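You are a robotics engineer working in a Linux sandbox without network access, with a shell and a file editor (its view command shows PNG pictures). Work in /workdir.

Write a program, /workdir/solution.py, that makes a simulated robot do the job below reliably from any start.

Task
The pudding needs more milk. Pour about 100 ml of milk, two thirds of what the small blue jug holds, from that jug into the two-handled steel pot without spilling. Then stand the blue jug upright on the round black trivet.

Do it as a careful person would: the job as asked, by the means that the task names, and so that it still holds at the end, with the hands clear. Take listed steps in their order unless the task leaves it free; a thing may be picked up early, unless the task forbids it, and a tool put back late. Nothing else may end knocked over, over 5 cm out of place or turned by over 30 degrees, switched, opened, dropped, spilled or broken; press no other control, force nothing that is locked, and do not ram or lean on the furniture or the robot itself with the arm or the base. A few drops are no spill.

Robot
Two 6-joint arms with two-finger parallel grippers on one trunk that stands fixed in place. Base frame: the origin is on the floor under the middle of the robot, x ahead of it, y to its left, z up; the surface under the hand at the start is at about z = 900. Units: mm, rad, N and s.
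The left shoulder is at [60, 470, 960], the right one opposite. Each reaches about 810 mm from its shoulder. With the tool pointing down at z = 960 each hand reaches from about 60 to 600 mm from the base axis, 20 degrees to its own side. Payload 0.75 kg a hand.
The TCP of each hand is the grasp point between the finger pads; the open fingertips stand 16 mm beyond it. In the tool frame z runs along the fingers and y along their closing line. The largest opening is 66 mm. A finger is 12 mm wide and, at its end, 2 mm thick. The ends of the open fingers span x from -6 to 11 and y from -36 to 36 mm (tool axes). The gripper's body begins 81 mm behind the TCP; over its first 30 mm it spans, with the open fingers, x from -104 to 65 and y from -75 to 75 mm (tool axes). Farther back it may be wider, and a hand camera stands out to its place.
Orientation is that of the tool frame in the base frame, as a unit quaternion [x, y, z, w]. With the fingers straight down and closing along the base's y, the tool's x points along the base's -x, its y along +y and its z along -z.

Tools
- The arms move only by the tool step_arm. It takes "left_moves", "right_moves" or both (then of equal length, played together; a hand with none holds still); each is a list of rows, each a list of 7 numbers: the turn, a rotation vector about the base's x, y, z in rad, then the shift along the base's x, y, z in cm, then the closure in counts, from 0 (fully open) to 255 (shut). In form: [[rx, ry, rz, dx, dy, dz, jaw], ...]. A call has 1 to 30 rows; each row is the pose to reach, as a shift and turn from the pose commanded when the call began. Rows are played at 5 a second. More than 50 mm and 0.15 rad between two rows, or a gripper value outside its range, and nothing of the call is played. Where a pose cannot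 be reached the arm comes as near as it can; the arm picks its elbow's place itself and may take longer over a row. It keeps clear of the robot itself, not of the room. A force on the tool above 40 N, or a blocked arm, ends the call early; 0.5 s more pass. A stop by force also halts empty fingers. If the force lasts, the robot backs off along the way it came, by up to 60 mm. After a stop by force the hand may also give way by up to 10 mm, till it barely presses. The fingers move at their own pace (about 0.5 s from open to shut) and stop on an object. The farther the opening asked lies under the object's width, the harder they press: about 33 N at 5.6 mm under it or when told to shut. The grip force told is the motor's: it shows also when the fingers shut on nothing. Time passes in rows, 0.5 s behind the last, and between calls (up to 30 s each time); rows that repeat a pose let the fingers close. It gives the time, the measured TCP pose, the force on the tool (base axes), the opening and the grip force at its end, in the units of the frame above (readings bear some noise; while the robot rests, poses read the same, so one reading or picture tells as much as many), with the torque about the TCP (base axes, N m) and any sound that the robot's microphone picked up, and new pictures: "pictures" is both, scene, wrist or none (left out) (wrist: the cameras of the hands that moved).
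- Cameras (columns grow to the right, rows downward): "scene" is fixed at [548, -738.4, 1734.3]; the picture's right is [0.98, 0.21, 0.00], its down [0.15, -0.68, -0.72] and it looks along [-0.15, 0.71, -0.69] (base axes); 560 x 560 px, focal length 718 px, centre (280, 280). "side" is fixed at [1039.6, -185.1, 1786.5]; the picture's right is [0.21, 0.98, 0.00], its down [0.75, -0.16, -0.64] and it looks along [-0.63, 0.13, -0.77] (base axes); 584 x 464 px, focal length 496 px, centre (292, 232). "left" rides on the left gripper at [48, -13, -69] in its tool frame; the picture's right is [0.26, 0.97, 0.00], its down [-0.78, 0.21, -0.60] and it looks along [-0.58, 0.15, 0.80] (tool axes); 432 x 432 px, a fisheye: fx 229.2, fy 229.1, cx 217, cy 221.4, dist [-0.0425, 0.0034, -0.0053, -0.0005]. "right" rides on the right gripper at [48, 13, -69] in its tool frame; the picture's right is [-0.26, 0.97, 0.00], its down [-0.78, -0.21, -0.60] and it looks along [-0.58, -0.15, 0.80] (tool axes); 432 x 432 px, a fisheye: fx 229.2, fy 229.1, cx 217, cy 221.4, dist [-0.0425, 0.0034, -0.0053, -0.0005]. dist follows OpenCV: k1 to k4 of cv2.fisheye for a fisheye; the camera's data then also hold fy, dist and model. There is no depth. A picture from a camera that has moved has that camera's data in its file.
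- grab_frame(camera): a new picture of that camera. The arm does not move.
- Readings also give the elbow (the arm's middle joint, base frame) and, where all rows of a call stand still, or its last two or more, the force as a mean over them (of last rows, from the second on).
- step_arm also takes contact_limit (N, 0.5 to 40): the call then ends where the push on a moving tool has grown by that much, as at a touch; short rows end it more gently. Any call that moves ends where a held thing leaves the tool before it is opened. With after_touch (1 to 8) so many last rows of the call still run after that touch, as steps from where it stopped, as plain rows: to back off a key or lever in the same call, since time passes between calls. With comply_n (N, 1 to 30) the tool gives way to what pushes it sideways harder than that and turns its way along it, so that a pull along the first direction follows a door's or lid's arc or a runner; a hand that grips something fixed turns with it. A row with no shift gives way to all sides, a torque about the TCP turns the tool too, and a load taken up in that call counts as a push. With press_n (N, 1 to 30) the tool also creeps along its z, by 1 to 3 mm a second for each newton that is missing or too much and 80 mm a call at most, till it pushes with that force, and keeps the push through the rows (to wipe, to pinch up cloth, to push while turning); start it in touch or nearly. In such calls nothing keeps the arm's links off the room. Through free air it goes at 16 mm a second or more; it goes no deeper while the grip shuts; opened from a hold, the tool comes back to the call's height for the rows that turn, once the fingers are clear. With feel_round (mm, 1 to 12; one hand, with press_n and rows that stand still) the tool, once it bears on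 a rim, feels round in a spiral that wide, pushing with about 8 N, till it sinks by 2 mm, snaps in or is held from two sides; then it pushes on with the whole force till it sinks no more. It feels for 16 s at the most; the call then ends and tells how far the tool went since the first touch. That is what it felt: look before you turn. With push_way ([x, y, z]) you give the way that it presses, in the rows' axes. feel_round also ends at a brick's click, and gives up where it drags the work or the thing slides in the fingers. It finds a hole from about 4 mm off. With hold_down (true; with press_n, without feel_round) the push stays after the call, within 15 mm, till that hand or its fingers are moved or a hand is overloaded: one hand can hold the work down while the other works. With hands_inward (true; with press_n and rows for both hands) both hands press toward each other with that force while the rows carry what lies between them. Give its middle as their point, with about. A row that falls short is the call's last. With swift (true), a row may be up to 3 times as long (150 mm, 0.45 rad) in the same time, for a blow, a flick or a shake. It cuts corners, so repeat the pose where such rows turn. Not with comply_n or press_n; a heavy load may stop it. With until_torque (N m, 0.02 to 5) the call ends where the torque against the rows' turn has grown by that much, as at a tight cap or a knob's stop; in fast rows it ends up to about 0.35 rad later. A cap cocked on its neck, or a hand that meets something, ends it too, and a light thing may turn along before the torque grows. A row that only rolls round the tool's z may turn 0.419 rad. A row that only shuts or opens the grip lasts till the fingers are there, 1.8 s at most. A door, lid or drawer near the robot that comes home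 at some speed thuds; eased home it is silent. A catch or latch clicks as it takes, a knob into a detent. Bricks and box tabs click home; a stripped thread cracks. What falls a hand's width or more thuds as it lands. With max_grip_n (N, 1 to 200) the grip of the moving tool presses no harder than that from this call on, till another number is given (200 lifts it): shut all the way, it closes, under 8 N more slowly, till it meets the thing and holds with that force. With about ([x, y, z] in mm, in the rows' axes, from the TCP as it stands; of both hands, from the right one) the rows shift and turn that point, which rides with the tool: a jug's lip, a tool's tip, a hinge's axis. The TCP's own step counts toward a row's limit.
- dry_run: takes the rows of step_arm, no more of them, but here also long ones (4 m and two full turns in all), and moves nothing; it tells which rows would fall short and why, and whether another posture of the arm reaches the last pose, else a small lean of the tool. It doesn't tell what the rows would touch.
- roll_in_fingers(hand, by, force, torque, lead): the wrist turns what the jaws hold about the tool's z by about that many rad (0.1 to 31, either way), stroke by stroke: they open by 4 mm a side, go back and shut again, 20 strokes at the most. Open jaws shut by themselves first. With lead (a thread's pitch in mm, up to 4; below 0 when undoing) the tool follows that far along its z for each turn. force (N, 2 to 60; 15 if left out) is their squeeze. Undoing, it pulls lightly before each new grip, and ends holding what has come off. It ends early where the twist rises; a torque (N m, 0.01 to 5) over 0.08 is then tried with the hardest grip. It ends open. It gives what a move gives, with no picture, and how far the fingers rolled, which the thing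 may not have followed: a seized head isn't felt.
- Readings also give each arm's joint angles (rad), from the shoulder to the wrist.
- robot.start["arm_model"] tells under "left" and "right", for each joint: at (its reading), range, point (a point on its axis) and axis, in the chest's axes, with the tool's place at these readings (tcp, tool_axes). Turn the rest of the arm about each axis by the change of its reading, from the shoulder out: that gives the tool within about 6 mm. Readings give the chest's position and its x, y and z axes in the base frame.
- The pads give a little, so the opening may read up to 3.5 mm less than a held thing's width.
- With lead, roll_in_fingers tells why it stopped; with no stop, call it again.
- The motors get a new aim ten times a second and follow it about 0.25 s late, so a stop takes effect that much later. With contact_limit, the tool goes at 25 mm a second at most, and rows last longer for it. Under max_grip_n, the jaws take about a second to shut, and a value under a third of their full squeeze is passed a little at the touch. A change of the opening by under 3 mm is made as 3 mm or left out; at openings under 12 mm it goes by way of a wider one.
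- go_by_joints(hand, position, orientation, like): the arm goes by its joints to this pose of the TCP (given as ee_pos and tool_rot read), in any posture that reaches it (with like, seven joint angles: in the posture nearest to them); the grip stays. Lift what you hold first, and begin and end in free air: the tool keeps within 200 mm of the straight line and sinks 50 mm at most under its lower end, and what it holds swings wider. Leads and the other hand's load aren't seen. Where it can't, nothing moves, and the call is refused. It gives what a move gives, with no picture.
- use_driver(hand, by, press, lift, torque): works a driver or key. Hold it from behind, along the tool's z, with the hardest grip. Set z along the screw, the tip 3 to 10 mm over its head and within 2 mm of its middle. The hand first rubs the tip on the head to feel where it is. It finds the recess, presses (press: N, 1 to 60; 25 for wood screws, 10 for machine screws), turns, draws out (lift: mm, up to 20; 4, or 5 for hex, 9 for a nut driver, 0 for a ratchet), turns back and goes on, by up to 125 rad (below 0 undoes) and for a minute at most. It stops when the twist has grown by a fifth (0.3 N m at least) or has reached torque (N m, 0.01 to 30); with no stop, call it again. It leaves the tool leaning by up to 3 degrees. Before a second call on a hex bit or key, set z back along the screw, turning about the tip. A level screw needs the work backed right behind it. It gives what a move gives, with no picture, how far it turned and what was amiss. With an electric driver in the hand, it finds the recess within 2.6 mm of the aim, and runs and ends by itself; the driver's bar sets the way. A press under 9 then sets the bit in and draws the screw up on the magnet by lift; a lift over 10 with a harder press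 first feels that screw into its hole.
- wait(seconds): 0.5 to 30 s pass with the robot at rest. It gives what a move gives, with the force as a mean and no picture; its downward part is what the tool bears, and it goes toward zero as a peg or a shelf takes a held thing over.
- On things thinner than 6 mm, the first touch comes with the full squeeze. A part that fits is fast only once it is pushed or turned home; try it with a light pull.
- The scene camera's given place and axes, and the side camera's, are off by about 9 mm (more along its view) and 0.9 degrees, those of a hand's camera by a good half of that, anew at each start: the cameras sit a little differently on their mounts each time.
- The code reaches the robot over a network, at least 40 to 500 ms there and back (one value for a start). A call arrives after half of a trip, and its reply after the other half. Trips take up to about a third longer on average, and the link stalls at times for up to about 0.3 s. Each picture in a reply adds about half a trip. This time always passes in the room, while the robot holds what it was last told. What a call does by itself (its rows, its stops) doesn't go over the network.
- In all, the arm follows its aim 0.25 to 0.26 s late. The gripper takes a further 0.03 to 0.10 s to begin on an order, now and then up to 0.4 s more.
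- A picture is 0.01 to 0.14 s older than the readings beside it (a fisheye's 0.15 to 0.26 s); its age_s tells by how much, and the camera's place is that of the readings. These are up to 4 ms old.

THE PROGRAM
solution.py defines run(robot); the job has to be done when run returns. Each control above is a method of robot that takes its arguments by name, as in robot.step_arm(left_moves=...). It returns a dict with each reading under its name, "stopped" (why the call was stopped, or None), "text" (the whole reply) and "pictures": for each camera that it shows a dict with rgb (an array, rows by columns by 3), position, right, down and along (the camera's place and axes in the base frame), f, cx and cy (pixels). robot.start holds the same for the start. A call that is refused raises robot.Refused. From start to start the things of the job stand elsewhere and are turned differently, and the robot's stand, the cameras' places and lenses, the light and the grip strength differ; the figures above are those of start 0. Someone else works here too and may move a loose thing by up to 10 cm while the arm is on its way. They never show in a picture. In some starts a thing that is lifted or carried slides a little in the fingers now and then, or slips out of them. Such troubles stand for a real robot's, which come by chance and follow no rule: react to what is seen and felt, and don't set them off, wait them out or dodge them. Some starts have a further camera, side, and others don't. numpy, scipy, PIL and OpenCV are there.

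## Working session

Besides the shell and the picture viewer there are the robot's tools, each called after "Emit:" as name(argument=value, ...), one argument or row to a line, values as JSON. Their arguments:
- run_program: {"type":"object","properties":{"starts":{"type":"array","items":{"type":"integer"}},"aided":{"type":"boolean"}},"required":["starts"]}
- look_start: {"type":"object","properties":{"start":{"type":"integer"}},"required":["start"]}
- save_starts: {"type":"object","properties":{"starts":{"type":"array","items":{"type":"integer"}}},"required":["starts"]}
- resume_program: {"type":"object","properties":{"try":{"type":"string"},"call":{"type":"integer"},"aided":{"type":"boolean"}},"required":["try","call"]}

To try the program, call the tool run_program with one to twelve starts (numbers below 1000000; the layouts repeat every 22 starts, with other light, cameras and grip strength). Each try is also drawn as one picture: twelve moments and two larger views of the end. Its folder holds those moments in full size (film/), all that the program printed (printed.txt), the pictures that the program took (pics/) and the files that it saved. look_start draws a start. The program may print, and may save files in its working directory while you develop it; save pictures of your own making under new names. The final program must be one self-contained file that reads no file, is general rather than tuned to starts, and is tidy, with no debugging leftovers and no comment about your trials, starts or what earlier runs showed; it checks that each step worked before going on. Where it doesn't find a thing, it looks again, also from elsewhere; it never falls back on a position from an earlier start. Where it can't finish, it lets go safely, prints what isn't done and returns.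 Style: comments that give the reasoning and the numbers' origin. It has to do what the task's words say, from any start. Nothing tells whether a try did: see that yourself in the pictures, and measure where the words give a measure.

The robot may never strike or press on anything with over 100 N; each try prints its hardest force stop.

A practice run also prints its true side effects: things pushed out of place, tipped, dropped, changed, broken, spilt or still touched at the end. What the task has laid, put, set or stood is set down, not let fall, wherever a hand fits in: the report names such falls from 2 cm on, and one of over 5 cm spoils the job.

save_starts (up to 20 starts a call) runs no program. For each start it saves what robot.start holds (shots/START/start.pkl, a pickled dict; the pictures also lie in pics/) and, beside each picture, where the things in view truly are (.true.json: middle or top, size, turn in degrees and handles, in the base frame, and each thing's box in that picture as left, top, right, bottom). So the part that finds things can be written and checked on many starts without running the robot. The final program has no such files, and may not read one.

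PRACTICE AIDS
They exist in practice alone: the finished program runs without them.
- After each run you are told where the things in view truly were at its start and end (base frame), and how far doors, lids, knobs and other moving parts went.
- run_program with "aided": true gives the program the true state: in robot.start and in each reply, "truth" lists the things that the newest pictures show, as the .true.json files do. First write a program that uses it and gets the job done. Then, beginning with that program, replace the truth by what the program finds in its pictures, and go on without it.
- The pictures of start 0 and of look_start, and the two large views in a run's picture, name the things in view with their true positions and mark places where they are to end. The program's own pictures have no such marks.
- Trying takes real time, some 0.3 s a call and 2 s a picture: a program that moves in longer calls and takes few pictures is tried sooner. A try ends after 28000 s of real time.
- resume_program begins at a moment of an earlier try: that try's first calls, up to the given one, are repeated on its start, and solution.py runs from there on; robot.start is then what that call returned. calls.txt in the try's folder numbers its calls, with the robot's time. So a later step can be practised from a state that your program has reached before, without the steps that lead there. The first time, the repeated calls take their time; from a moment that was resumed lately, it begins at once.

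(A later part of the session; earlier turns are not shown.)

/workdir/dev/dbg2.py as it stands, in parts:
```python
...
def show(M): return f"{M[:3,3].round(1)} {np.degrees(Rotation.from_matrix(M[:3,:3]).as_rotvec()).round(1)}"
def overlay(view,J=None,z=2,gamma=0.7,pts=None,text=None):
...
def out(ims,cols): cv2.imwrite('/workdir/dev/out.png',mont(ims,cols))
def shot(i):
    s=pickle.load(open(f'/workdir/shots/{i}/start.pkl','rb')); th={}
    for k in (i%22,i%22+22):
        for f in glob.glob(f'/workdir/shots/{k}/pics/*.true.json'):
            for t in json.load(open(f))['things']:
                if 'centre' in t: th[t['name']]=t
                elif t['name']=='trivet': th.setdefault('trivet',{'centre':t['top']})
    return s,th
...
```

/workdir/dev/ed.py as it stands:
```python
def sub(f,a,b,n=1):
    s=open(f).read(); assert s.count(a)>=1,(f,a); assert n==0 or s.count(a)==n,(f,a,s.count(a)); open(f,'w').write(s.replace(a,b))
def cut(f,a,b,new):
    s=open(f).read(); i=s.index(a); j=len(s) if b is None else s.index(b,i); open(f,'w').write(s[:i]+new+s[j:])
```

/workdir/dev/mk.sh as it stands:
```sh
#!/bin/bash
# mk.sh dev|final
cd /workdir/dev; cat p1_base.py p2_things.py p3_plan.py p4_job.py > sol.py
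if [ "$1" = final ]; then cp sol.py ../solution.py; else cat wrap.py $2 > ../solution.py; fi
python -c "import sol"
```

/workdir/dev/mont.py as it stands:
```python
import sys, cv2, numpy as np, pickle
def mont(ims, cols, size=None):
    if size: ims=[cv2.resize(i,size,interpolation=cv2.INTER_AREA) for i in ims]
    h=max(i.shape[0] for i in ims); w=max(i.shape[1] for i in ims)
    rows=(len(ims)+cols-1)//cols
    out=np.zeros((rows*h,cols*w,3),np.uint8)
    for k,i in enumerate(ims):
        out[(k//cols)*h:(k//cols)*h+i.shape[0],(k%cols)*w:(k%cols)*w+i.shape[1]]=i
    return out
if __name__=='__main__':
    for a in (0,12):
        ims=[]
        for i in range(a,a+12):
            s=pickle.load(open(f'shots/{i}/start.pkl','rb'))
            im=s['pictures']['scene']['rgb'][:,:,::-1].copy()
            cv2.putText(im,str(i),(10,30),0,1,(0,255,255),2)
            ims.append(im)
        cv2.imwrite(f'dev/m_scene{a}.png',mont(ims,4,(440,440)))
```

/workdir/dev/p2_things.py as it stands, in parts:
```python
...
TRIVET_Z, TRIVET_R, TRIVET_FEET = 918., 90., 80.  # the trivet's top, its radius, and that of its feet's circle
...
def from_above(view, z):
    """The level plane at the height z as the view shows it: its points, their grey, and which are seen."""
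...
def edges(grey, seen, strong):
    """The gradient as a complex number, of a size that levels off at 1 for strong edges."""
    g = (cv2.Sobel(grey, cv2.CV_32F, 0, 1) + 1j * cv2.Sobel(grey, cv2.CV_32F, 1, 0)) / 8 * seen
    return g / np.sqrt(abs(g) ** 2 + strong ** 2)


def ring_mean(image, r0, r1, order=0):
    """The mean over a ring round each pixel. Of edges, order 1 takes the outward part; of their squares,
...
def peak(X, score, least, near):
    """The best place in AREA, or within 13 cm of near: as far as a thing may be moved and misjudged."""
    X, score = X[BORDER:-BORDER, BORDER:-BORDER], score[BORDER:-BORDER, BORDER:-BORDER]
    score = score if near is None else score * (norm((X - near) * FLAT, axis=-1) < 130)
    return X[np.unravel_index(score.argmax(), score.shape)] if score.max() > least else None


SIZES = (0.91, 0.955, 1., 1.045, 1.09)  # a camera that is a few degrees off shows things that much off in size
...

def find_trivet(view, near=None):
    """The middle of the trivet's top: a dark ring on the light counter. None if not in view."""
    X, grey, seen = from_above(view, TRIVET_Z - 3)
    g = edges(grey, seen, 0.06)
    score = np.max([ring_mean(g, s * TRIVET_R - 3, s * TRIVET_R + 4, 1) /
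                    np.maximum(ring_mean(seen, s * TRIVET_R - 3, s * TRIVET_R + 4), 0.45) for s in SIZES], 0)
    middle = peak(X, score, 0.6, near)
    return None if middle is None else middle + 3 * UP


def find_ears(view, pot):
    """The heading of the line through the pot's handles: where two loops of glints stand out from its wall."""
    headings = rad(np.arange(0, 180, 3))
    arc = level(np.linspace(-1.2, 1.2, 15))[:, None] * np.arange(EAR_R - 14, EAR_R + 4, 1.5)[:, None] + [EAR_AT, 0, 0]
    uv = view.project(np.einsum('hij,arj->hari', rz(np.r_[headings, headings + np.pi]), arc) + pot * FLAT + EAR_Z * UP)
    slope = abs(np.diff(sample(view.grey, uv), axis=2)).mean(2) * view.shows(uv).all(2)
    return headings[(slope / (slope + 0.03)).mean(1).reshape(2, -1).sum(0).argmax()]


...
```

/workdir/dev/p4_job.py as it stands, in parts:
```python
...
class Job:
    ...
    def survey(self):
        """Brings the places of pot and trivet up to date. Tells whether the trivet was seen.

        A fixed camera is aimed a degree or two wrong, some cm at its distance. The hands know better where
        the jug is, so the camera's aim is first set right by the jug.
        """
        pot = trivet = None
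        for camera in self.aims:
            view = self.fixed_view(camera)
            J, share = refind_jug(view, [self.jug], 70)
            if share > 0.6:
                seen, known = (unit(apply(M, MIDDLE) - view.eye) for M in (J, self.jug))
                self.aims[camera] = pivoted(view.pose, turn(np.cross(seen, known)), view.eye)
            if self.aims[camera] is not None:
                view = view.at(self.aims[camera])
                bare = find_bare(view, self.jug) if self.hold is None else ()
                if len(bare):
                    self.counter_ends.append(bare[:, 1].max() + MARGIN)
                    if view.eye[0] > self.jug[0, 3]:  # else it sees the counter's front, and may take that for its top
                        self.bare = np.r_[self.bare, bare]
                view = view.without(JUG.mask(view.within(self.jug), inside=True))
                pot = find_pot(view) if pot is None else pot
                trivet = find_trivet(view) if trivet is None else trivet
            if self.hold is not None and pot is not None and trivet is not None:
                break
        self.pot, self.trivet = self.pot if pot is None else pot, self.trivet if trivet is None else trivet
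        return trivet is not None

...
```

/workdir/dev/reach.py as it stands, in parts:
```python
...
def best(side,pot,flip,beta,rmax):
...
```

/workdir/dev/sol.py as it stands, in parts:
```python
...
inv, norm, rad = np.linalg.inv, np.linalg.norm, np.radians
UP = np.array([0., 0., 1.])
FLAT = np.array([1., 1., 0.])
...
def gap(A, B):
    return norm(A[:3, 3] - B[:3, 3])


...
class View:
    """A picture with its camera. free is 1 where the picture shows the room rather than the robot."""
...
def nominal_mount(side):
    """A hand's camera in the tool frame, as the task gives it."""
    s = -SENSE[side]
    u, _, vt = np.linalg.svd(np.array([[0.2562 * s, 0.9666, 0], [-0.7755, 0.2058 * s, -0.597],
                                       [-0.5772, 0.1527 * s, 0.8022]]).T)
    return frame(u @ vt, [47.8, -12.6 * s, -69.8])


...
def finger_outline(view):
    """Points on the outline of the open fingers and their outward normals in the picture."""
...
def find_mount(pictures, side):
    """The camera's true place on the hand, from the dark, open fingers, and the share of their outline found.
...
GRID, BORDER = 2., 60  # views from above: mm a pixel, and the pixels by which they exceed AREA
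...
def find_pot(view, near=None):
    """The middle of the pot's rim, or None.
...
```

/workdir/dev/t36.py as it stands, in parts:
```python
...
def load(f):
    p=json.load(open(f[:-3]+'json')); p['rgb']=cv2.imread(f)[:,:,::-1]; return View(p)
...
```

View /workdir/dev/out.png

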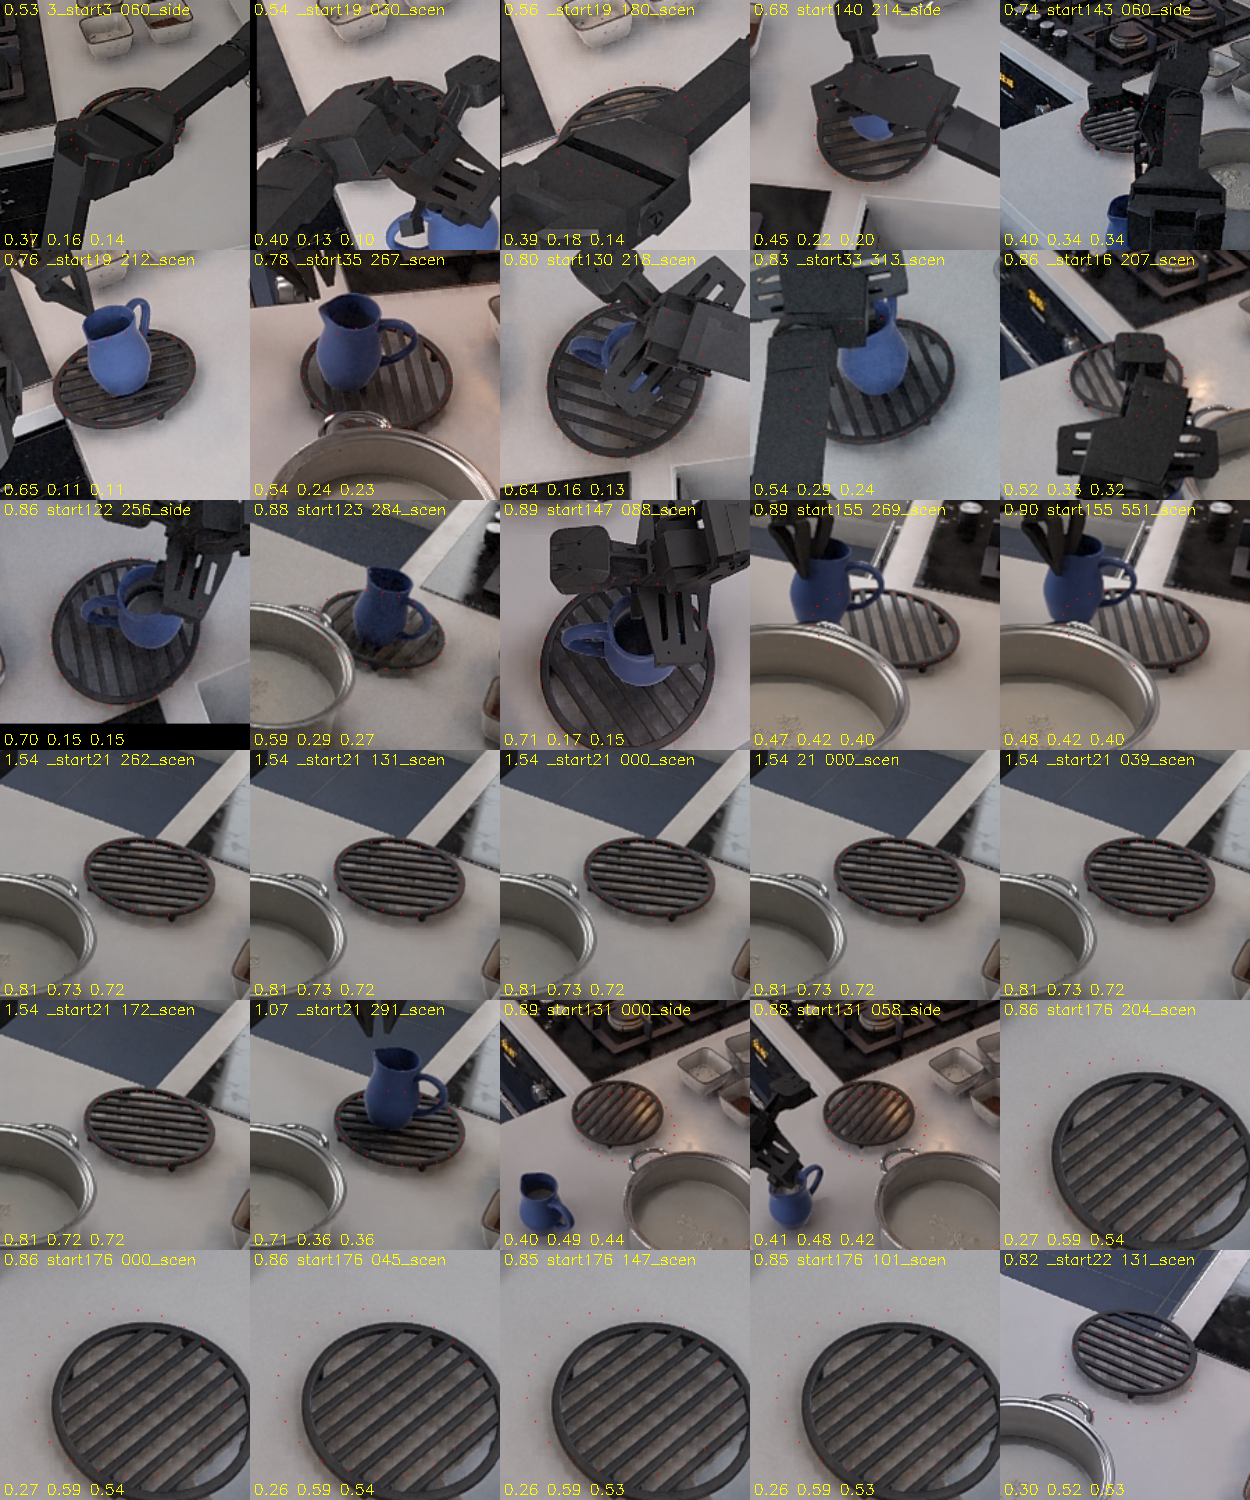

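```bash
cd /workdir/dev; cat > t39.py <<'EOF'
import pickle,numpy as np,cv2
D=pickle.load(open('triv.pkl','rb'))
for name,fn in {'ring7':lambda f:f['ring7'],'ring7+fine':lambda f:f['ring7']+f['fine'],
   **{f'cap{c}':(lambda f,c=c:f['ring7']+min(f['fine'],c)) for c in (0.25,0.3,0.35,0.4)},
   **{f'capb{c}':(lambda f,c=c:f['ring7']+min(f['bars'],c)) for c in (0.25,0.3,0.35,0.4)},
   **{f'w{c}':(lambda f,c=c:f['ring7']+c*f['bars']) for c in (0.5,0.7,1)}}.items():
    T=[];Fa=[];lobe=0
    for f,c in D:
        t=[x for x in c if x[0]<80]; fa=[(fn(x[2]),f,x[1]) for x in c if x[0]>130]
        if t: lobe+=max(t,key=lambda x:fn(x[2])) is not max(t,key=lambda x:x[2]['ring7'])
        T.append(max([fn(x[2]) for x in t],default=0)); Fa.append(max(fa,key=lambda x:x[0],default=(0,f,0)))
    T=np.array(T); A=np.array([x[0] for x in Fa])
    print(name,'true pct',np.percentile(T,[0,1,2,5,10,50]).round(2),'false pct',np.percentile(A,[50,90,99,100]).round(2),'under',(T<A.max()).mean().round(3),'lobes',lobe,max(Fa,key=lambda x:x[0])[1:])
EOF
python t39.py
```

```text
ring7 true pct [0.38 0.48 0.57 0.65 0.68 0.82] false pct [0.39 0.47 0.53 0.55] under 0.018 lobes 0 ('/workdir/runs/027_start22/pics/225_scene.png', array([710., 412.]))
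ring7+fine true pct [0.54 0.82 0.91 0.97 1.02 1.33] false pct [0.53 0.65 0.75 0.81] under 0.011 lobes 2 ('/workdir/runs/018_start9/pics/097_scene.png', array([464., 426.]))
cap0.25 true pct [0.54 0.73 0.8  0.9  0.93 1.07] false pct [0.52 0.61 0.69 0.74] under 0.012 lobes 2 ('/workdir/runs/028_start144/pics/044_scene.png', array([710., 394.]))
cap0.3 true pct [0.54 0.78 0.84 0.94 0.98 1.11] false pct [0.53 0.62 0.71 0.74] under 0.007 lobes 2 ('/workdir/runs/028_start144/pics/000_scene.png', array([692., 472.]))
cap0.35 true pct [0.54 0.81 0.86 0.95 1.01 1.16] false pct [0.53 0.64 0.73 0.75] under 0.007 lobes 2 ('/workdir/runs/028_start144/pics/000_scene.png', array([692., 472.]))
cap0.4 true pct [0.54 0.82 0.89 0.96 1.02 1.21] false pct [0.53 0.65 0.73 0.79] under 0.009 lobes 2 ('/workdir/runs/028_start159/pics/034_scene.png', array([456., 474.]))
capb0.25 true pct [0.5  0.73 0.79 0.9  0.93 1.07] false pct [0.5  0.59 0.64 0.68] under 0.007 lobes 2 ('/workdir/runs/028_start144/pics/000_scene.png', array([692., 472.]))
capb0.3 true pct [0.5  0.77 0.84 0.93 0.97 1.11] false pct [0.51 0.6  0.66 0.69] under 0.005 lobes 2 ('/workdir/runs/028_start159/pics/034_scene.png', array([456., 474.]))
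capb0.35 true pct [0.5  0.78 0.85 0.93 0.99 1.16] false pct [0.51 0.62 0.67 0.7 ] under 0.005 lobes 2 ('/workdir/runs/028_start159/pics/034_scene.png', array([456., 474.]))
capb0.4 true pct [0.5  0.78 0.87 0.93 0.99 1.2 ] false pct [0.51 0.62 0.68 0.7 ] under 0.005 lobes 2 ('/workdir/runs/025_start136/pics/000_side.png', array([444., 412.]))
w0.5 true pct [0.44 0.68 0.73 0.81 0.86 1.07] false pct [0.44 0.52 0.58 0.59] under 0.007 lobes 2 ('/workdir/runs/027_start22/pics/225_scene.png', array([710., 412.]))
w0.7 true pct [0.46 0.73 0.8  0.87 0.91 1.16] false pct [0.46 0.55 0.61 0.61] under 0.005 lobes 2 ('/workdir/runs/028_start144/pics/044_scene.png', array([710., 394.]))
w1 true pct [0.5  0.78 0.87 0.94 0.99 1.29] false pct [0.51 0.62 0.69 0.74] under 0.007 lobes 2 ('/workdir/runs/018_start9/pics/097_scene.png', array([464., 426.]))
```

```bash
cd /workdir/dev; tail -32 ../runs/029_start155/calls.txt | tr '\n' ';'; ls ../runs/029_start155/pics | grep png | tail -16; cat > t41.py <<'EOF'
from dbg2 import *
fs=sorted(glob.glob('/workdir/runs/029_start155/pics/*.png'))[-12:]
ims=[]
for f in fs:
    im=cv2.imread(f); im=(255*(im/255.)**0.7).astype('uint8'); im=cv2.resize(im,(432,432)); cv2.putText(im,f.split('/')[-1],(5,22),0,0.7,(0,255,255),2); ims.append(im)
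out(ims,4)
EOF
python t41.py
```

```text
510 1111.2 s step_arm;511 1111.6 s grab_frame;512 1112.1 s grab_frame;513 1116.5 s step_arm;514 1116.9 s grab_frame;515 1117.4 s grab_frame;516 1118.6 s grab_frame;517 1138.7 s step_arm;518 1139.0 s grab_frame;519 1139.5 s grab_frame;520 1140.7 s grab_frame;521 1144.9 s step_arm;522 1145.2 s grab_frame;523 1145.7 s grab_frame;524 1150.1 s step_arm;525 1150.4 s grab_frame;526 1151.0 s grab_frame;527 1153.6 s step_arm;528 1154.9 s step_arm;529 1156.2 s step_arm;530 1157.4 s step_arm;531 1158.7 s step_arm;532 1159.9 s step_arm;533 1161.2 s step_arm;534 1162.5 s step_arm;535 1163.7 s step_arm;536 1166.0 s step_arm;537 1166.3 s grab_frame;538 1168.8 s step_arm;539 1171.0 s step_arm;540 1171.4 s grab_frame;541 1176.5 s step_arm;530_left.png
532_left.png
536_left.png
537_scene.png
539_left.png
540_scene.png
541_scene.png
543_left.png
544_scene.png
545_scene.png
547_left.png
548_scene.png
550_left.png
551_scene.png
562_left.png
565_left.png
```

View /workdir/dev/out.png

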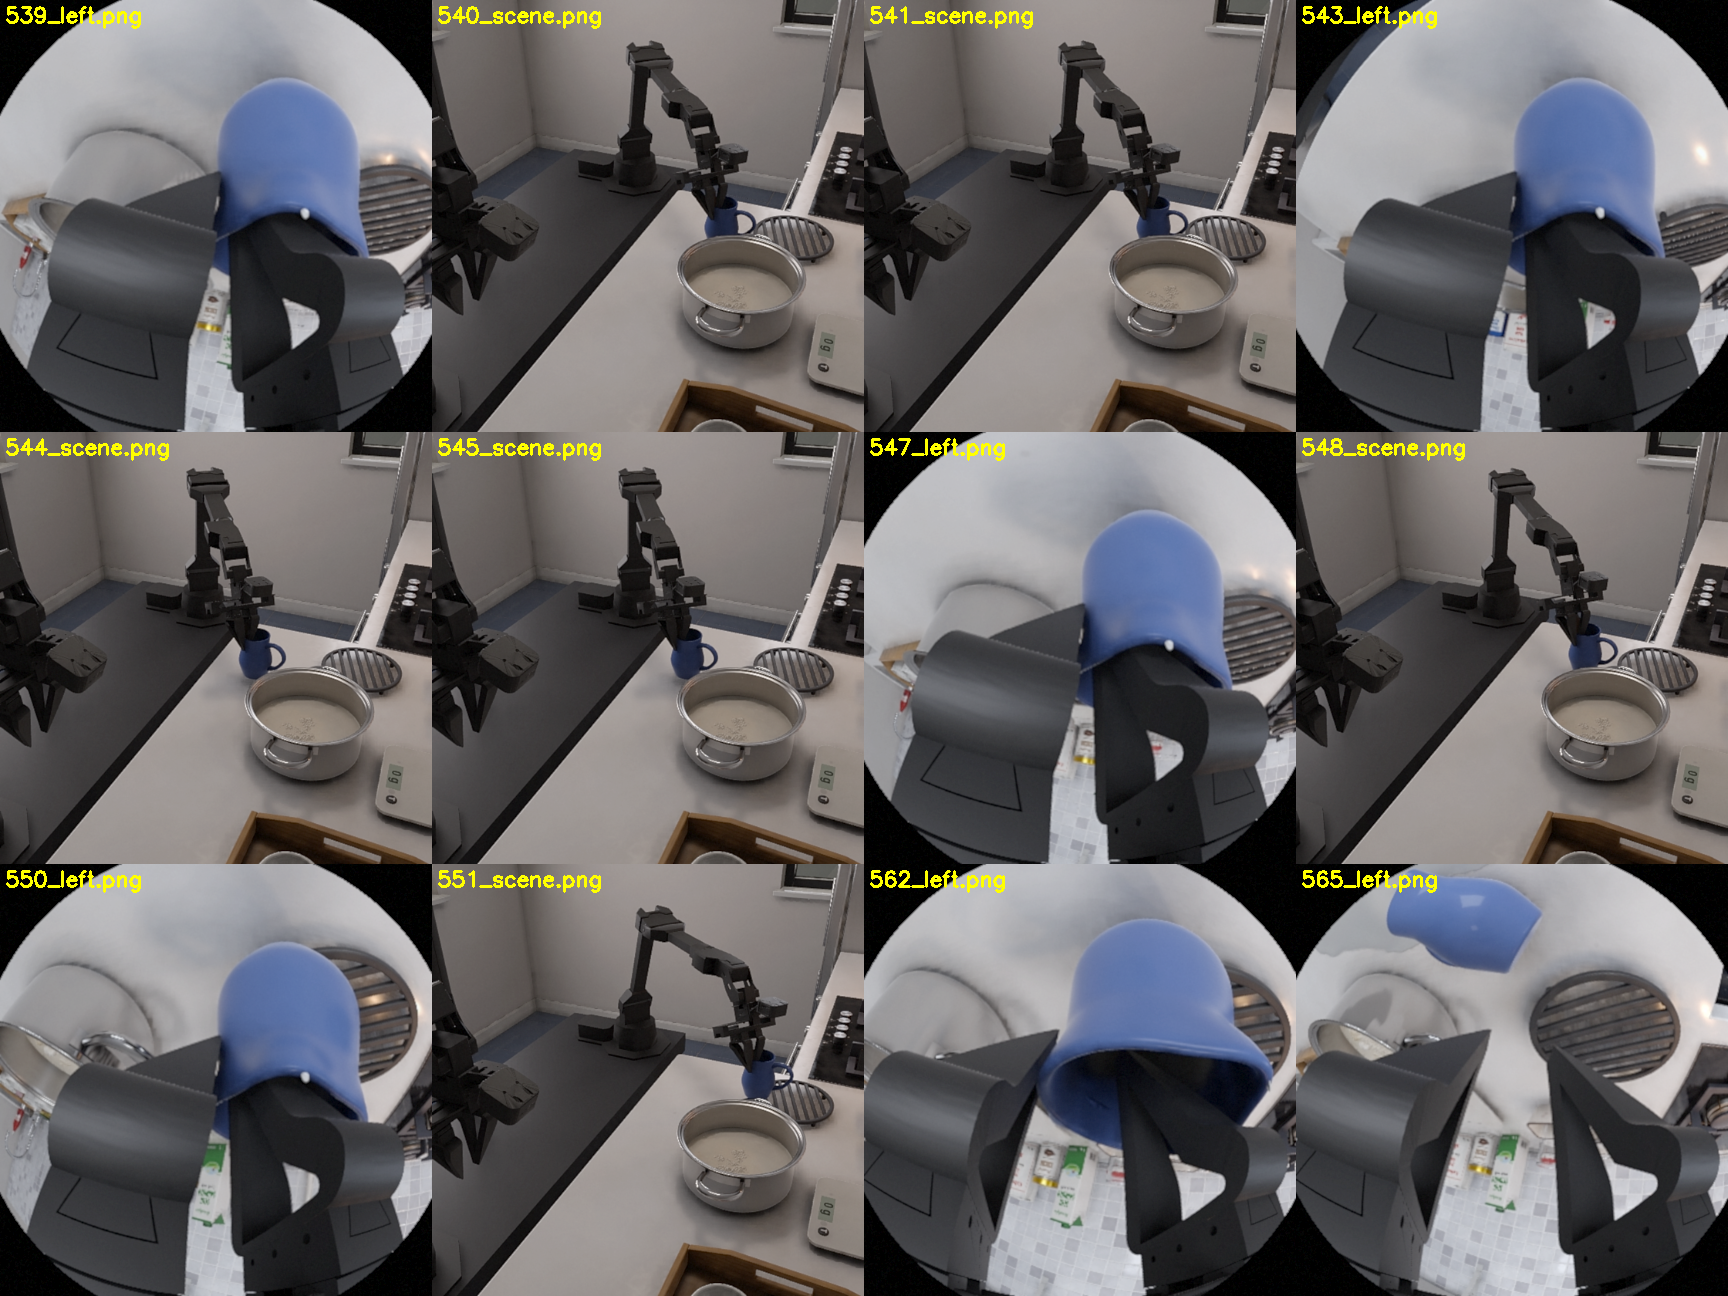

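```bash
cd /workdir/dev; cp ../runs/029_start155/solution.py final_v2.py; cat > t42.py <<'EOF'
from t36 import load
from dbg2 import *
import sol
from multiprocessing import Pool
cv2.setNumThreads(1)
def one(f):
    d=f.split('/')[-3]; n=int(d.split('start')[-1]); true=np.array(shot(n%22)[1]['steel pot']['centre'],float)
    got=[]
    sol.peak=lambda X,s,l,n: got.extend([X[BORDER:-BORDER,BORDER:-BORDER],s[BORDER:-BORDER,BORDER:-BORDER]])
    sol.find_pot(load(f)); X,s=got; dist=norm((X-true)*FLAT,axis=-1)
    k=np.unravel_index((s*(dist<130)).argmax(),s.shape); j=np.unravel_index((s*(dist>=130)).argmax(),s.shape)
    return f,float(s[k]),float(dist[k]),float(s[j]),X[j][:2]
if __name__=='__main__':
    fs=[f for f,_ in pickle.load(open('triv.pkl','rb'))]
    R=Pool(2).map(one,fs); pickle.dump(R,open('potsc.pkl','wb'))
    T=np.array([r[1] for r in R]); A=np.array([r[3] for r in R])
    print('true',np.percentile(T,[0,1,2,5,10,50]).round(2),'false',np.percentile(A,[50,90,99,100]).round(2))
    for r in sorted(R,key=lambda r:r[1])[:10]+sorted(R,key=lambda r:-r[3])[:6]+sorted(R,key=lambda r:-r[2])[:6]: print(r)
EOF
time python t42.py; cat ed.py
```

```text
true [0.36 0.53 0.62 0.75 0.83 0.97] false [0.39 0.46 0.5  0.55]
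('/workdir/runs/023_start3/pics/060_side.png', 0.3645986318588257, 24.73863375370596, 0.3827332854270935, array([540., 296.]))
('/workdir/runs/022_start2/pics/171_scene.png', 0.36485201120376587, 24.73863375370596, 0.32540059089660645, array([716., -84.]))
('/workdir/shots/8/pics/000_side.png', 0.42886894941329956, 10.770329614269007, 0.4249882102012634, array([276.,  52.]))
('/workdir/runs/028_start143/pics/216_side.png', 0.48675140738487244, 4.47213595499958, 0.37509796023368835, array([698., 448.]))
('/workdir/runs/020_start19/pics/180_scene.png', 0.501392126083374, 36.87817782917155, 0.3259686231613159, array([216., 260.]))
('/workdir/runs/023_start33/pics/277_scene.png', 0.5039998292922974, 15.231546211727817, 0.3646014332771301, array([ 794., -272.]))
('/workdir/runs/025_start136/pics/000_side.png', 0.507115364074707, 14.142135623730951, 0.34633633494377136, array([ 288., -260.]))
('/workdir/runs/025_start133/pics/237_scene.png', 0.522286057472229, 24.0, 0.354907751083374, array([346., -58.]))
('/workdir/runs/028_start143/pics/000_side.png', 0.5346667766571045, 8.0, 0.3897264003753662, array([438.,  64.]))
('/workdir/runs/020_start19/pics/086_scene.png', 0.5522988438606262, 36.05551275463989, 0.3520628809928894, array([576., 248.]))
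('/workdir/runs/024_start127/pics/233_scene.png', 0.9976548552513123, 2.0, 0.547989547252655, array([440., 128.]))
('/workdir/runs/022_start36/pics/000_side.png', 0.7661494612693787, 11.661903789690601, 0.5439856052398682, array([706., 412.]))
('/workdir/shots/36/pics/000_side.png', 0.766149640083313, 11.661903789690601, 0.5439856052398682, array([706., 412.]))
('/workdir/shots/4/pics/000_scene.png', 0.9825965166091919, 24.331050121192877, 0.5373371243476868, array([386., 106.]))
('/workdir/runs/018_start62/pics/000_side.png', 0.9946489334106445, 8.94427190999916, 0.5068204402923584, array([442., 142.]))
('/workdir/runs/029_start150/pics/164_side.png', 0.8846108317375183, 14.142135623730951, 0.5059083700180054, array([796., 386.]))
('/workdir/runs/028_start176/pics/000_scene.png', 0.9975425004959106, 43.86342439892262, 0.41450968384742737, array([614., 322.]))
('/workdir/runs/028_start176/pics/045_scene.png', 0.9880273342132568, 43.86342439892262, 0.4139600396156311, array([620., 322.]))
('/workdir/runs/028_start176/pics/101_scene.png', 0.9884525537490845, 43.86342439892262, 0.41200101375579834, array([612., 320.]))
('/workdir/runs/028_start176/pics/147_scene.png', 0.9515473246574402, 43.86342439892262, 0.4114440381526947, array([620., 322.]))
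('/workdir/runs/028_start176/pics/204_scene.png', 0.9822984337806702, 43.86342439892262, 0.4221746027469635, array([620., 322.]))
('/workdir/runs/028_start176/pics/237_scene.png', 0.9994397759437561, 43.86342439892262, 0.3654877841472626, array([ 476., -316.]))
def sub(f,a,b,n=1):
    s=open(f).read(); assert s.count(a)>=1,(f,a); assert n==0 or s.count(a)==n,(f,a,s.count(a)); open(f,'w').write(s.replace(a,b))
def cut(f,a,b,new):
    s=open(f).read(); i=s.index(a); j=len(s) if b is None else s.index(b,i); open(f,'w').write(s[:i]+new+s[j:])
real	1m33.769s
user	2m52.115s
sys	0m12.295s
```

```bash
cd /workdir/dev; python - <<'EOF'
from ed import *
cut('p2_things.py','def find_trivet','def find_ears','''def find_trivet(view, near=None):
    """The middle of the trivet's top: a dark ring on the light counter, filled with parallel bars. Or None.

    The dark corners of hob and tray pass for part of such a ring, but lack the bars: they score up to 0.7,
    the trivet over 0.9 unless much of it is hidden.
    """
    X, grey, seen = from_above(view, TRIVET_Z - 3)
    g = edges(grey, seen, 0.06)
    ring = np.max([ring_mean(g, s * TRIVET_R - 3, s * TRIVET_R + 4, 1) /
                   np.maximum(ring_mean(seen, s * TRIVET_R - 3, s * TRIVET_R + 4), 0.7) for s in SIZES], 0)
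    bars = np.hypot(ring_mean(g ** 2, 0, 70), ring_mean(1j * g ** 2, 0, 70)) / np.maximum(ring_mean(seen, 0, 70), 0.45)
    middle = peak(X, ring + np.minimum(bars, 0.3), 0.8 if near is None else 0.75, near)
    return None if middle is None else middle + 3 * UP


''')
sub('p4_job.py',"trivet = find_trivet(view) if trivet is None else trivet","trivet = find_trivet(view, self.trivet) if trivet is None else trivet")
EOF
./mk.sh dev; cat > t43.py <<'EOF'
from dbg2 import *
d='/workdir/runs/029_start149'
pics=[];ims=[]
for f in sorted(glob.glob(d+'/pics/*_right.png'))[:14]:
    p=json.load(open(f[:-3]+'json')); p['rgb']=cv2.imread(f)[:,:,::-1]; pics.append(p)
    m,s=find_mount(pics[-6:],'right'); m1,s1=find_mount(pics[-1:],'right')
    print(f[-13:],round(s,2),show(inv(nominal_mount('right'))@m),round(s1,2),show(inv(nominal_mount('right'))@m1))
    v=View(p,m); ims.append(overlay(v,None,z=1,pts=finger_outline(v)[0],text=f"{f[-13:-10]} {s:.2f}",gamma=0.6))
out(ims[:12],4)
EOF
python t43.py; grep find_mount ../runs/030_start149/log.txt; cat ../runs/029_start149/printed.txt
```

```text
000_right.png 0.83 [-2.3  2.2 -7.8] [-0.5 -0.5 -0.1] 0.83 [-2.3  2.2 -7.8] [-0.5 -0.5 -0.1]
009_right.png 0.95 [-2.4  2.2 -7.7] [-0.5 -0.4 -0.1] 0.73 [-2.4  2.3 -7.8] [-0.4 -0.4 -0.1]
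123_right.png 0.49 [ 0.3 -0.5  2.8] [-0.3 -0.1 -0.2] 0.51 [ 0.4 -0.8  3.2] [-0.4 -0.2 -0.1]
127_right.png 0.49 [ 0.3 -0.5  2.8] [-0.3 -0.1 -0.2] 0.46 [ 0.2 -0.6  3. ] [-0.5 -0.1 -0.3]
131_right.png 0.49 [ 0.3 -0.5  2.8] [-0.3 -0.1 -0.2] 0.49 [ 0.3 -0.7  3. ] [-0.5 -0.2 -0.2]
135_right.png 0.49 [ 0.2 -0.5  2.8] [-0.3 -0.1 -0.2] 0.51 [ 0.1 -0.5  2.8] [-0.4 -0.1 -0.3]
139_right.png 0.51 [ 0.4 -0.7  3.1] [-0.4 -0.1 -0.1] 0.46 [ 0.3 -0.6  3. ] [-0.5 -0.1 -0.3]
143_right.png 0.71 [-2.7  2.7 -8.4] [-0.6 -0.2 -0.1] 0.24 [  9.7 -13.9  -9.4] [-0.2 -0.1 -0.3]
149_right.png 0.49 [-3.6 -6.3  0.8] [-0.4 -0.1 -0. ] 0.12 [15.  -4.3 -0.6] [-0.4  0.1 -0.4]
152_right.png 0.51 [-3.6 -5.8  0.4] [-0.3 -0.2 -0.1] 0.02 [15.3 -4.7  0.5] [-0.4  0.1 -0.4]
154_right.png 0.46 [-3.8 -7.4  2. ] [-0.2 -0.2 -0.3] 0.02 [ -1.8 -13.5  -4.4] [ 0.1 -0.  -0. ]
158_right.png 0.46 [-3.8 -7.5  2. ] [-0.3 -0.2 -0.2] 0.02 [  6.4 -12.7  -2.8] [ 0.   0.  -0.1]
161_right.png 0.07 [  9.9 -12.6 -10.6] [-0.  -0.  -0.1] 0.05 [  3.7 -12.6  -6.9] [ 0.1  0.  -0.1]
164_right.png 0.0 [11.2 -9.8 -9.4] [-0.1  0.  -0.1] 0.02 [-9.  -3.5  3.5] [ 0.  -0.1  0. ]
11 27s find_mount ([ 51.3 -11.7 -73.6] [-31.5 -24.1  72.7], 0.951) 
51 84s find_mount ([ 51.3  10.9 -77.6] [-25.7 -34.  100.8], 0.951) 
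145 256s find_mount ([ 51.2 -11.7 -73.5] [-31.4 -24.   72.7], 0.927) 
Hitch: cannot make out the right fingers.
Hitch: cannot make out the right fingers.
Hitch: cannot make out the right fingers.
Hitch: cannot make out the right fingers.
Done: about 97 of 100 ml are poured.
Done: the jug stands upright on the trivet.
```

View /workdir/dev/out.png

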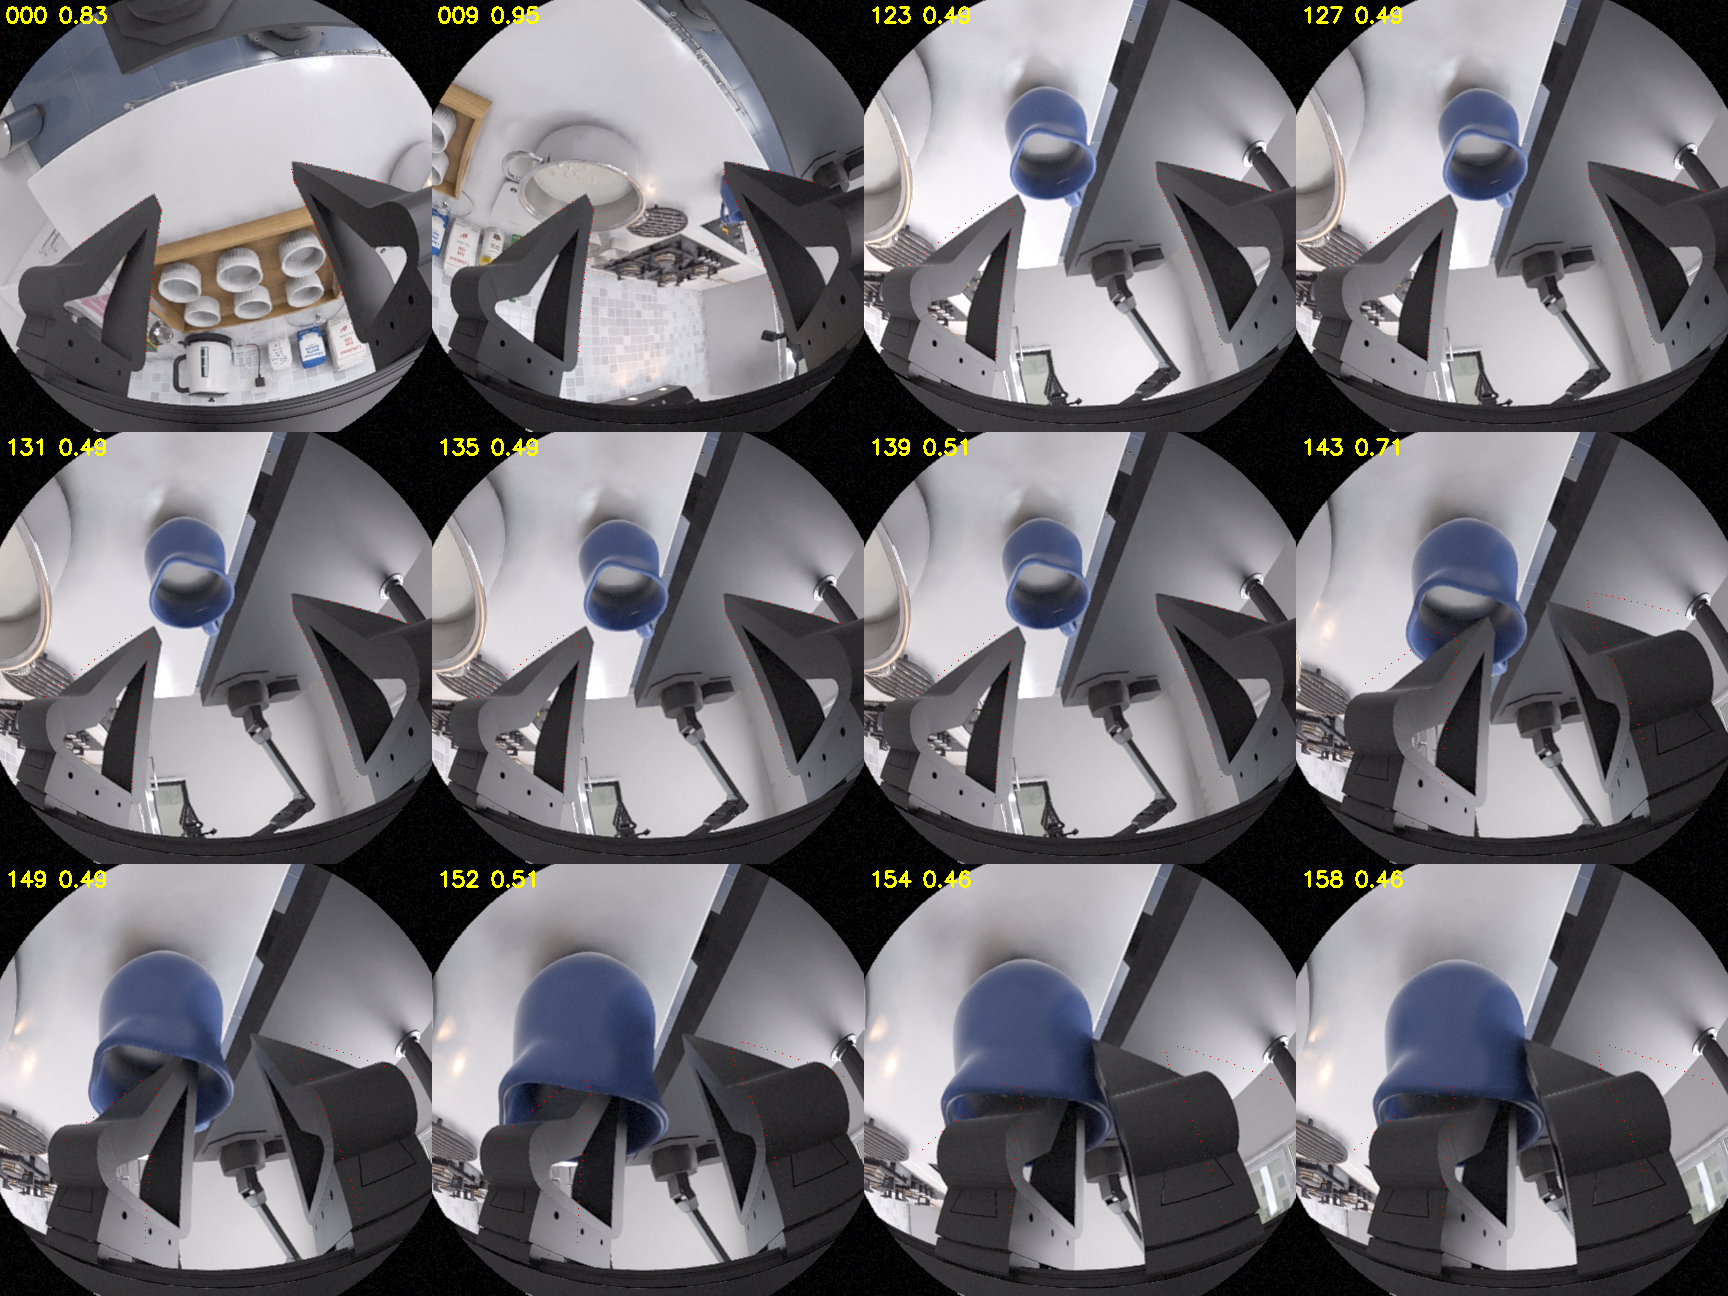

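```bash
cd /workdir/dev; cat > t44.py <<'EOF'
from dbg2 import *
from multiprocessing import Pool
import time
cv2.setNumThreads(1)
def one(d):
    L=pickle.load(open(d+'/log.pkl','rb')); res=[]
    for side in ('left','right'):
        pics=[L[0][2]['pictures'][side]]; seq=[('start',find_mount(pics,side),None)]; last=None
        for k,a,r in L[1:]:
            if k=='grab_frame' and a['camera']==side and 'view' in r and r['view'][2]>64:
                if r.get('by')=='watch' and last=='watch': continue
                last=r.get('by'); pics.append(r['pictures'][side])
                seq.append((last,find_mount(pics[-6:],side),find_mount(pics[-1:],side)))
                if len(seq)>5: break
        res.append((d.split('/')[-1],side,seq))
    return res
if __name__=='__main__':
    ds=[f[:-8] for f in sorted(glob.glob('/workdir/runs/0[123]*/log.pkl'))]
    ds=list({d.split('start')[-1]:d for d in ds if d.split('/')[-1]>='016'}.values()); print(len(ds))
    R=sum(Pool(2).map(one,ds),[]); pickle.dump(R,open('mounts.pkl','wb'))
    for d,side,seq in R:
        allf=[f for s in seq for f in s[1:] if f]; best=max(allf,key=lambda f:f[1])
        print(d[4:],side[0],' '.join(f"{str(s[0])[:2]}:"+'/'.join(f"{f[1]:.2f}"+(f"({gap(f[0],best[0]):.0f})" if gap(f[0],best[0])>1.5 else '') for f in s[1:] if f) for s in seq))
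EOF
time python t44.py
```

```text
38
start13 l st:0.46 ga:0.88/0.88 pi:0.88/0.68 wa:0.95/0.85 pi:0.95/0.93
start13 r st:0.88 lo:0.95/0.85 pi:0.95/0.73 ga:0.95/0.44
start18 l st:0.37 ga:0.93/0.93 pi:0.95/0.73 wa:0.95/0.95 pi:0.95/0.90
start18 r st:0.88 lo:0.93/0.88 pi:0.95/0.85 ga:0.95/0.24 pi:0.95/0.88
start7 l st:0.63 ga:0.95/0.90 pi:0.93/0.56 wa:0.93/0.90 pi:0.93/0.88 pi:0.93/0.68
start7 r st:0.90 lo:0.95/0.90 pi:0.95/0.90 ga:0.95/0.88
start29 l st:0.41 ga:0.73/0.73 pi:0.85/0.73 wa:0.95/0.83 pi:0.95/0.88 pi:0.95/0.76
start29 r st:0.85 lo:0.95/0.90 pi:0.95/0.85 pi:0.93/0.93 ga:0.93/0.93 pi:0.93/0.88
start35 l st:0.37 ga:0.85/0.85 pi:0.95/0.66 pi:0.95/0.76 wa:0.95/0.90 pi:0.95/0.93
start35 r st:0.88 lo:0.90/0.85 pi:0.95/0.76 ga:0.95/0.85
start40 l st:0.41 ga:0.95/0.95 pi:0.98/0.12 pi:0.98/0.90 ga:0.98/0.85 pi:0.98/0.85
start40 r st:0.90 lo:0.95/0.78 wa:0.95/0.61
start6 l st:0.49 ga:0.98/0.73 pi:0.98/0.76 pi:0.95/0.90 wa:0.95/0.93 pi:0.95/0.83
start6 r st:0.85 lo:0.93/0.56 pi:0.95/0.41 ga:0.95/0.17(5)
start57 l st:0.39 ga:0.88/0.88 pi:0.90/0.68 wa:0.95/0.73 pi:0.95/0.76
start57 r st:0.83 lo:0.95/0.90 pi:0.95/0.51 pi:0.95/0.90 ga:0.95/0.90 ga:0.95/0.85
start62 l st:0.24 ga:0.93/0.93 pi:0.95/0.12 pi:0.95/0.90 ga:0.95/0.71
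start62 r st:0.90 lo:0.95/0.80 wa:0.95/0.32(7)
start9 l st:0.56 ga:0.95/0.93 pi:0.95/0.73 wa:0.95/0.93 ga:0.95/0.27 pi:0.98/0.85
start9 r st:0.88 lo:0.95/0.76 pi:0.95/0.66
start10 l st:0.37(2) ga:0.93/0.73 pi:0.95/0.49 ga:0.95/0.56
start10 r st:0.85 lo:0.90/0.85 wa:0.98/0.46
start12 l st:0.54 ga:0.93/0.80 pi:0.95/0.61(8) wa:0.95/0.93 pi:0.95/0.95 pi:0.95/0.88
start12 r st:0.83 lo:0.95/0.83 pi:0.95/0.41(9) ga:0.93/0.80
start15 l st:0.24 ga:0.80/0.76 pi:0.95/0.12(7) ga:0.95/0.68 ga:0.95/0.78
start15 r st:0.95 lo:0.93/0.83 wa:0.95/0.49
start17 l st:0.37 ga:0.88/0.73 pi:0.93/0.68 wa:0.95/0.93 ga:0.95/0.17 pi:0.95/0.80
start17 r st:0.83 lo:0.88/0.73 pi:0.95/0.63(11) pi:0.95/0.85
start19 l st:0.46 ga:0.78/0.73 pi:0.90/0.51 wa:0.93/0.61 ga:0.93/0.34 pi:0.93/0.90
start19 r st:0.85 lo:0.95/0.83 pi:0.85/0.83
start20 l st:0.59 ga:0.98/0.93 pi:0.95/0.59 wa:0.98/0.93 pi:0.98/0.93
start20 r st:0.83 lo:0.93/0.88 pi:0.88/0.73 ga:0.95/0.71
start14 l st:0.63 ga:0.90/0.76 pi:0.93/0.46 pi:0.93/0.63 wa:0.95/0.63 pi:0.93/0.83
start14 r st:0.90 lo:0.95/0.85 pi:0.95/0.93 ga:0.95/0.73
start16 l st:0.29 ga:0.85/0.71 pi:0.95/0.37 pi:0.95/0.39 pi:0.95/0.44 wa:0.95/0.80
start16 r st:0.83 lo:0.88/0.71(8) pi:0.95/0.90 ga:0.95/0.32
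start21 l st:0.44 ga:0.93/0.68 pi:0.95/0.27 pi:0.95/0.54 wa:0.95/0.83 ga:0.95/0.12
start21 r st:0.83 lo:0.95/0.90 pi:0.95/0.83 pi:0.95/0.93
start32 l st:0.39(2) ga:0.93/0.73 pi:0.95/0.49 ga:0.95/0.59 ga:0.95/0.63 pi:0.95/0.83
start32 r st:0.78 lo:0.93/0.80 wa:0.95/0.37(9)
start37 l st:0.49 ga:0.80/0.78 pi:0.98/0.15(6)
start37 r st:0.93 lo:0.90/0.83
start2 l st:0.51 wa:0.88/0.85 ga:0.95/0.73 pi:0.95/0.83
start2 r st:0.90 ga:0.98/0.88 lo:0.98/0.83 pi:0.95/0.61(9)
start23 l st:0.46 ga:0.95/0.78 pi:0.98/0.73 wa:0.98/0.93 pi:0.95/0.93
start23 r st:0.83 lo:0.93/0.83 pi:0.95/0.76 ga:0.95/0.27 ga:0.95/0.12 pi:0.95/0.88
start33 l st:0.46 ga:0.93/0.59 wa:0.98/0.93 pi:0.95/0.76
start33 r st:0.83 lo:0.95/0.76 pi:0.95/0.78 pi:0.93/0.93 pi:0.93/0.90 ga:0.93/0.90
start36 l st:0.29(7) ga:0.95/0.93 pi:0.95/0.71(7) wa:0.95/0.88 pi:0.95/0.88
start36 r st:0.85 lo:0.95/0.83 pi:0.98/0.90 ga:0.98/0.80 ga:0.98/0.80 pi:0.98/0.76
start59 l st:0.49 ga:0.83/0.80 pi:0.93/0.02(2) ga:0.95/0.63 ga:0.95/0.51 pi:0.95/0.80
start59 r st:0.95 lo:0.95/0.85 wa:0.95/0.02(5)
start3 l st:0.39 ga:0.95/0.78 ga:0.95/0.80 pi:0.95/0.15 wa:0.95/0.95 pi:0.95/0.88
start3 r st:0.83 lo:0.95/0.63 pi:0.95/0.78 ga:0.95/0.07(16)
start30 l st:0.41 wa:0.95/0.93 ga:0.93/0.29 pi:0.95/0.85
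start30 r st:0.80 ga:0.93/0.80 lo:0.95/0.76 pi:0.95/0.73 pi:0.95/0.80
start51 l st:0.49 ga:0.93/0.93 pi:0.95/0.85 pi:0.95/0.73 pi:0.95/0.07(6) wa:0.95/0.85
start51 r st:0.83 lo:0.90/0.83 pi:0.90/0.78
start123 l st:0.44 ga:0.73/0.76 pi:0.85/0.61 wa:0.95/0.85 ga:0.95/0.10 pi:0.95/0.63
start123 r st:0.83 lo:0.95/0.76 pi:0.93/0.63
start124 l st:0.20 ga:0.95/0.90 pi:0.95/0.20(8) wa:0.98/0.90 pi:0.98/0.90 pi:0.98/0.95
start124 r st:0.85 lo:0.93/0.71 pi:0.95/0.83 pi:0.95/0.78 ga:0.95/0.83
start128 l st:0.61 ga:0.95/0.90 pi:0.95/0.12 pi:0.95/0.07 pi:0.95/0.93 ga:0.95/0.85
start128 r st:0.93 lo:0.98/0.80 wa:0.98/0.51
start132 l st:0.39 ga:0.93/0.93 pi:0.95/0.83 wa:0.95/0.95 pi:0.95/0.93 pi:0.95/0.76
start132 r st:0.85 lo:0.95/0.80 pi:0.98/0.80 ga:0.98/0.41
start137 l st:0.44 ga:0.90/0.83 pi:0.95/0.76 ga:0.93/0.46
start137 r st:0.90 lo:0.95/0.85 wa:0.95/0.46
start22 l st:0.44 ga:0.95/0.68 pi:0.95/0.76 wa:0.95/0.88 pi:0.95/0.66 pi:0.95/0.68
start22 r st:0.80 lo:0.95/0.80 pi:0.95/0.51 ga:0.95/0.32
start149 l st:0.51 ga:0.83/0.80 pi:0.95/0.41 wa:0.95/0.95 ga:0.95/0.15 pi:0.95/0.78
start149 r st:0.83 lo:0.95/0.76 pi:0.95/0.73(10)
start153 l st:0.41 ga:0.85/0.68 pi:0.93/0.49 wa:0.93/0.90 pi:0.95/0.93
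start153 r st:0.85 lo:0.95/0.78 pi:0.95/0.90 ga:0.93/0.07
start155 l st:0.49 ga:0.76/0.80 pi:0.90/0.76 wa:0.93/0.90 pi:0.95/0.93
start155 r st:0.83 lo:0.95/0.63 pi:0.95/0.73 pi:0.95/0.71 ga:0.90/0.80 ga:0.90/0.83
real	1m14.496s
user	2m12.895s
sys	0m8.239s
```

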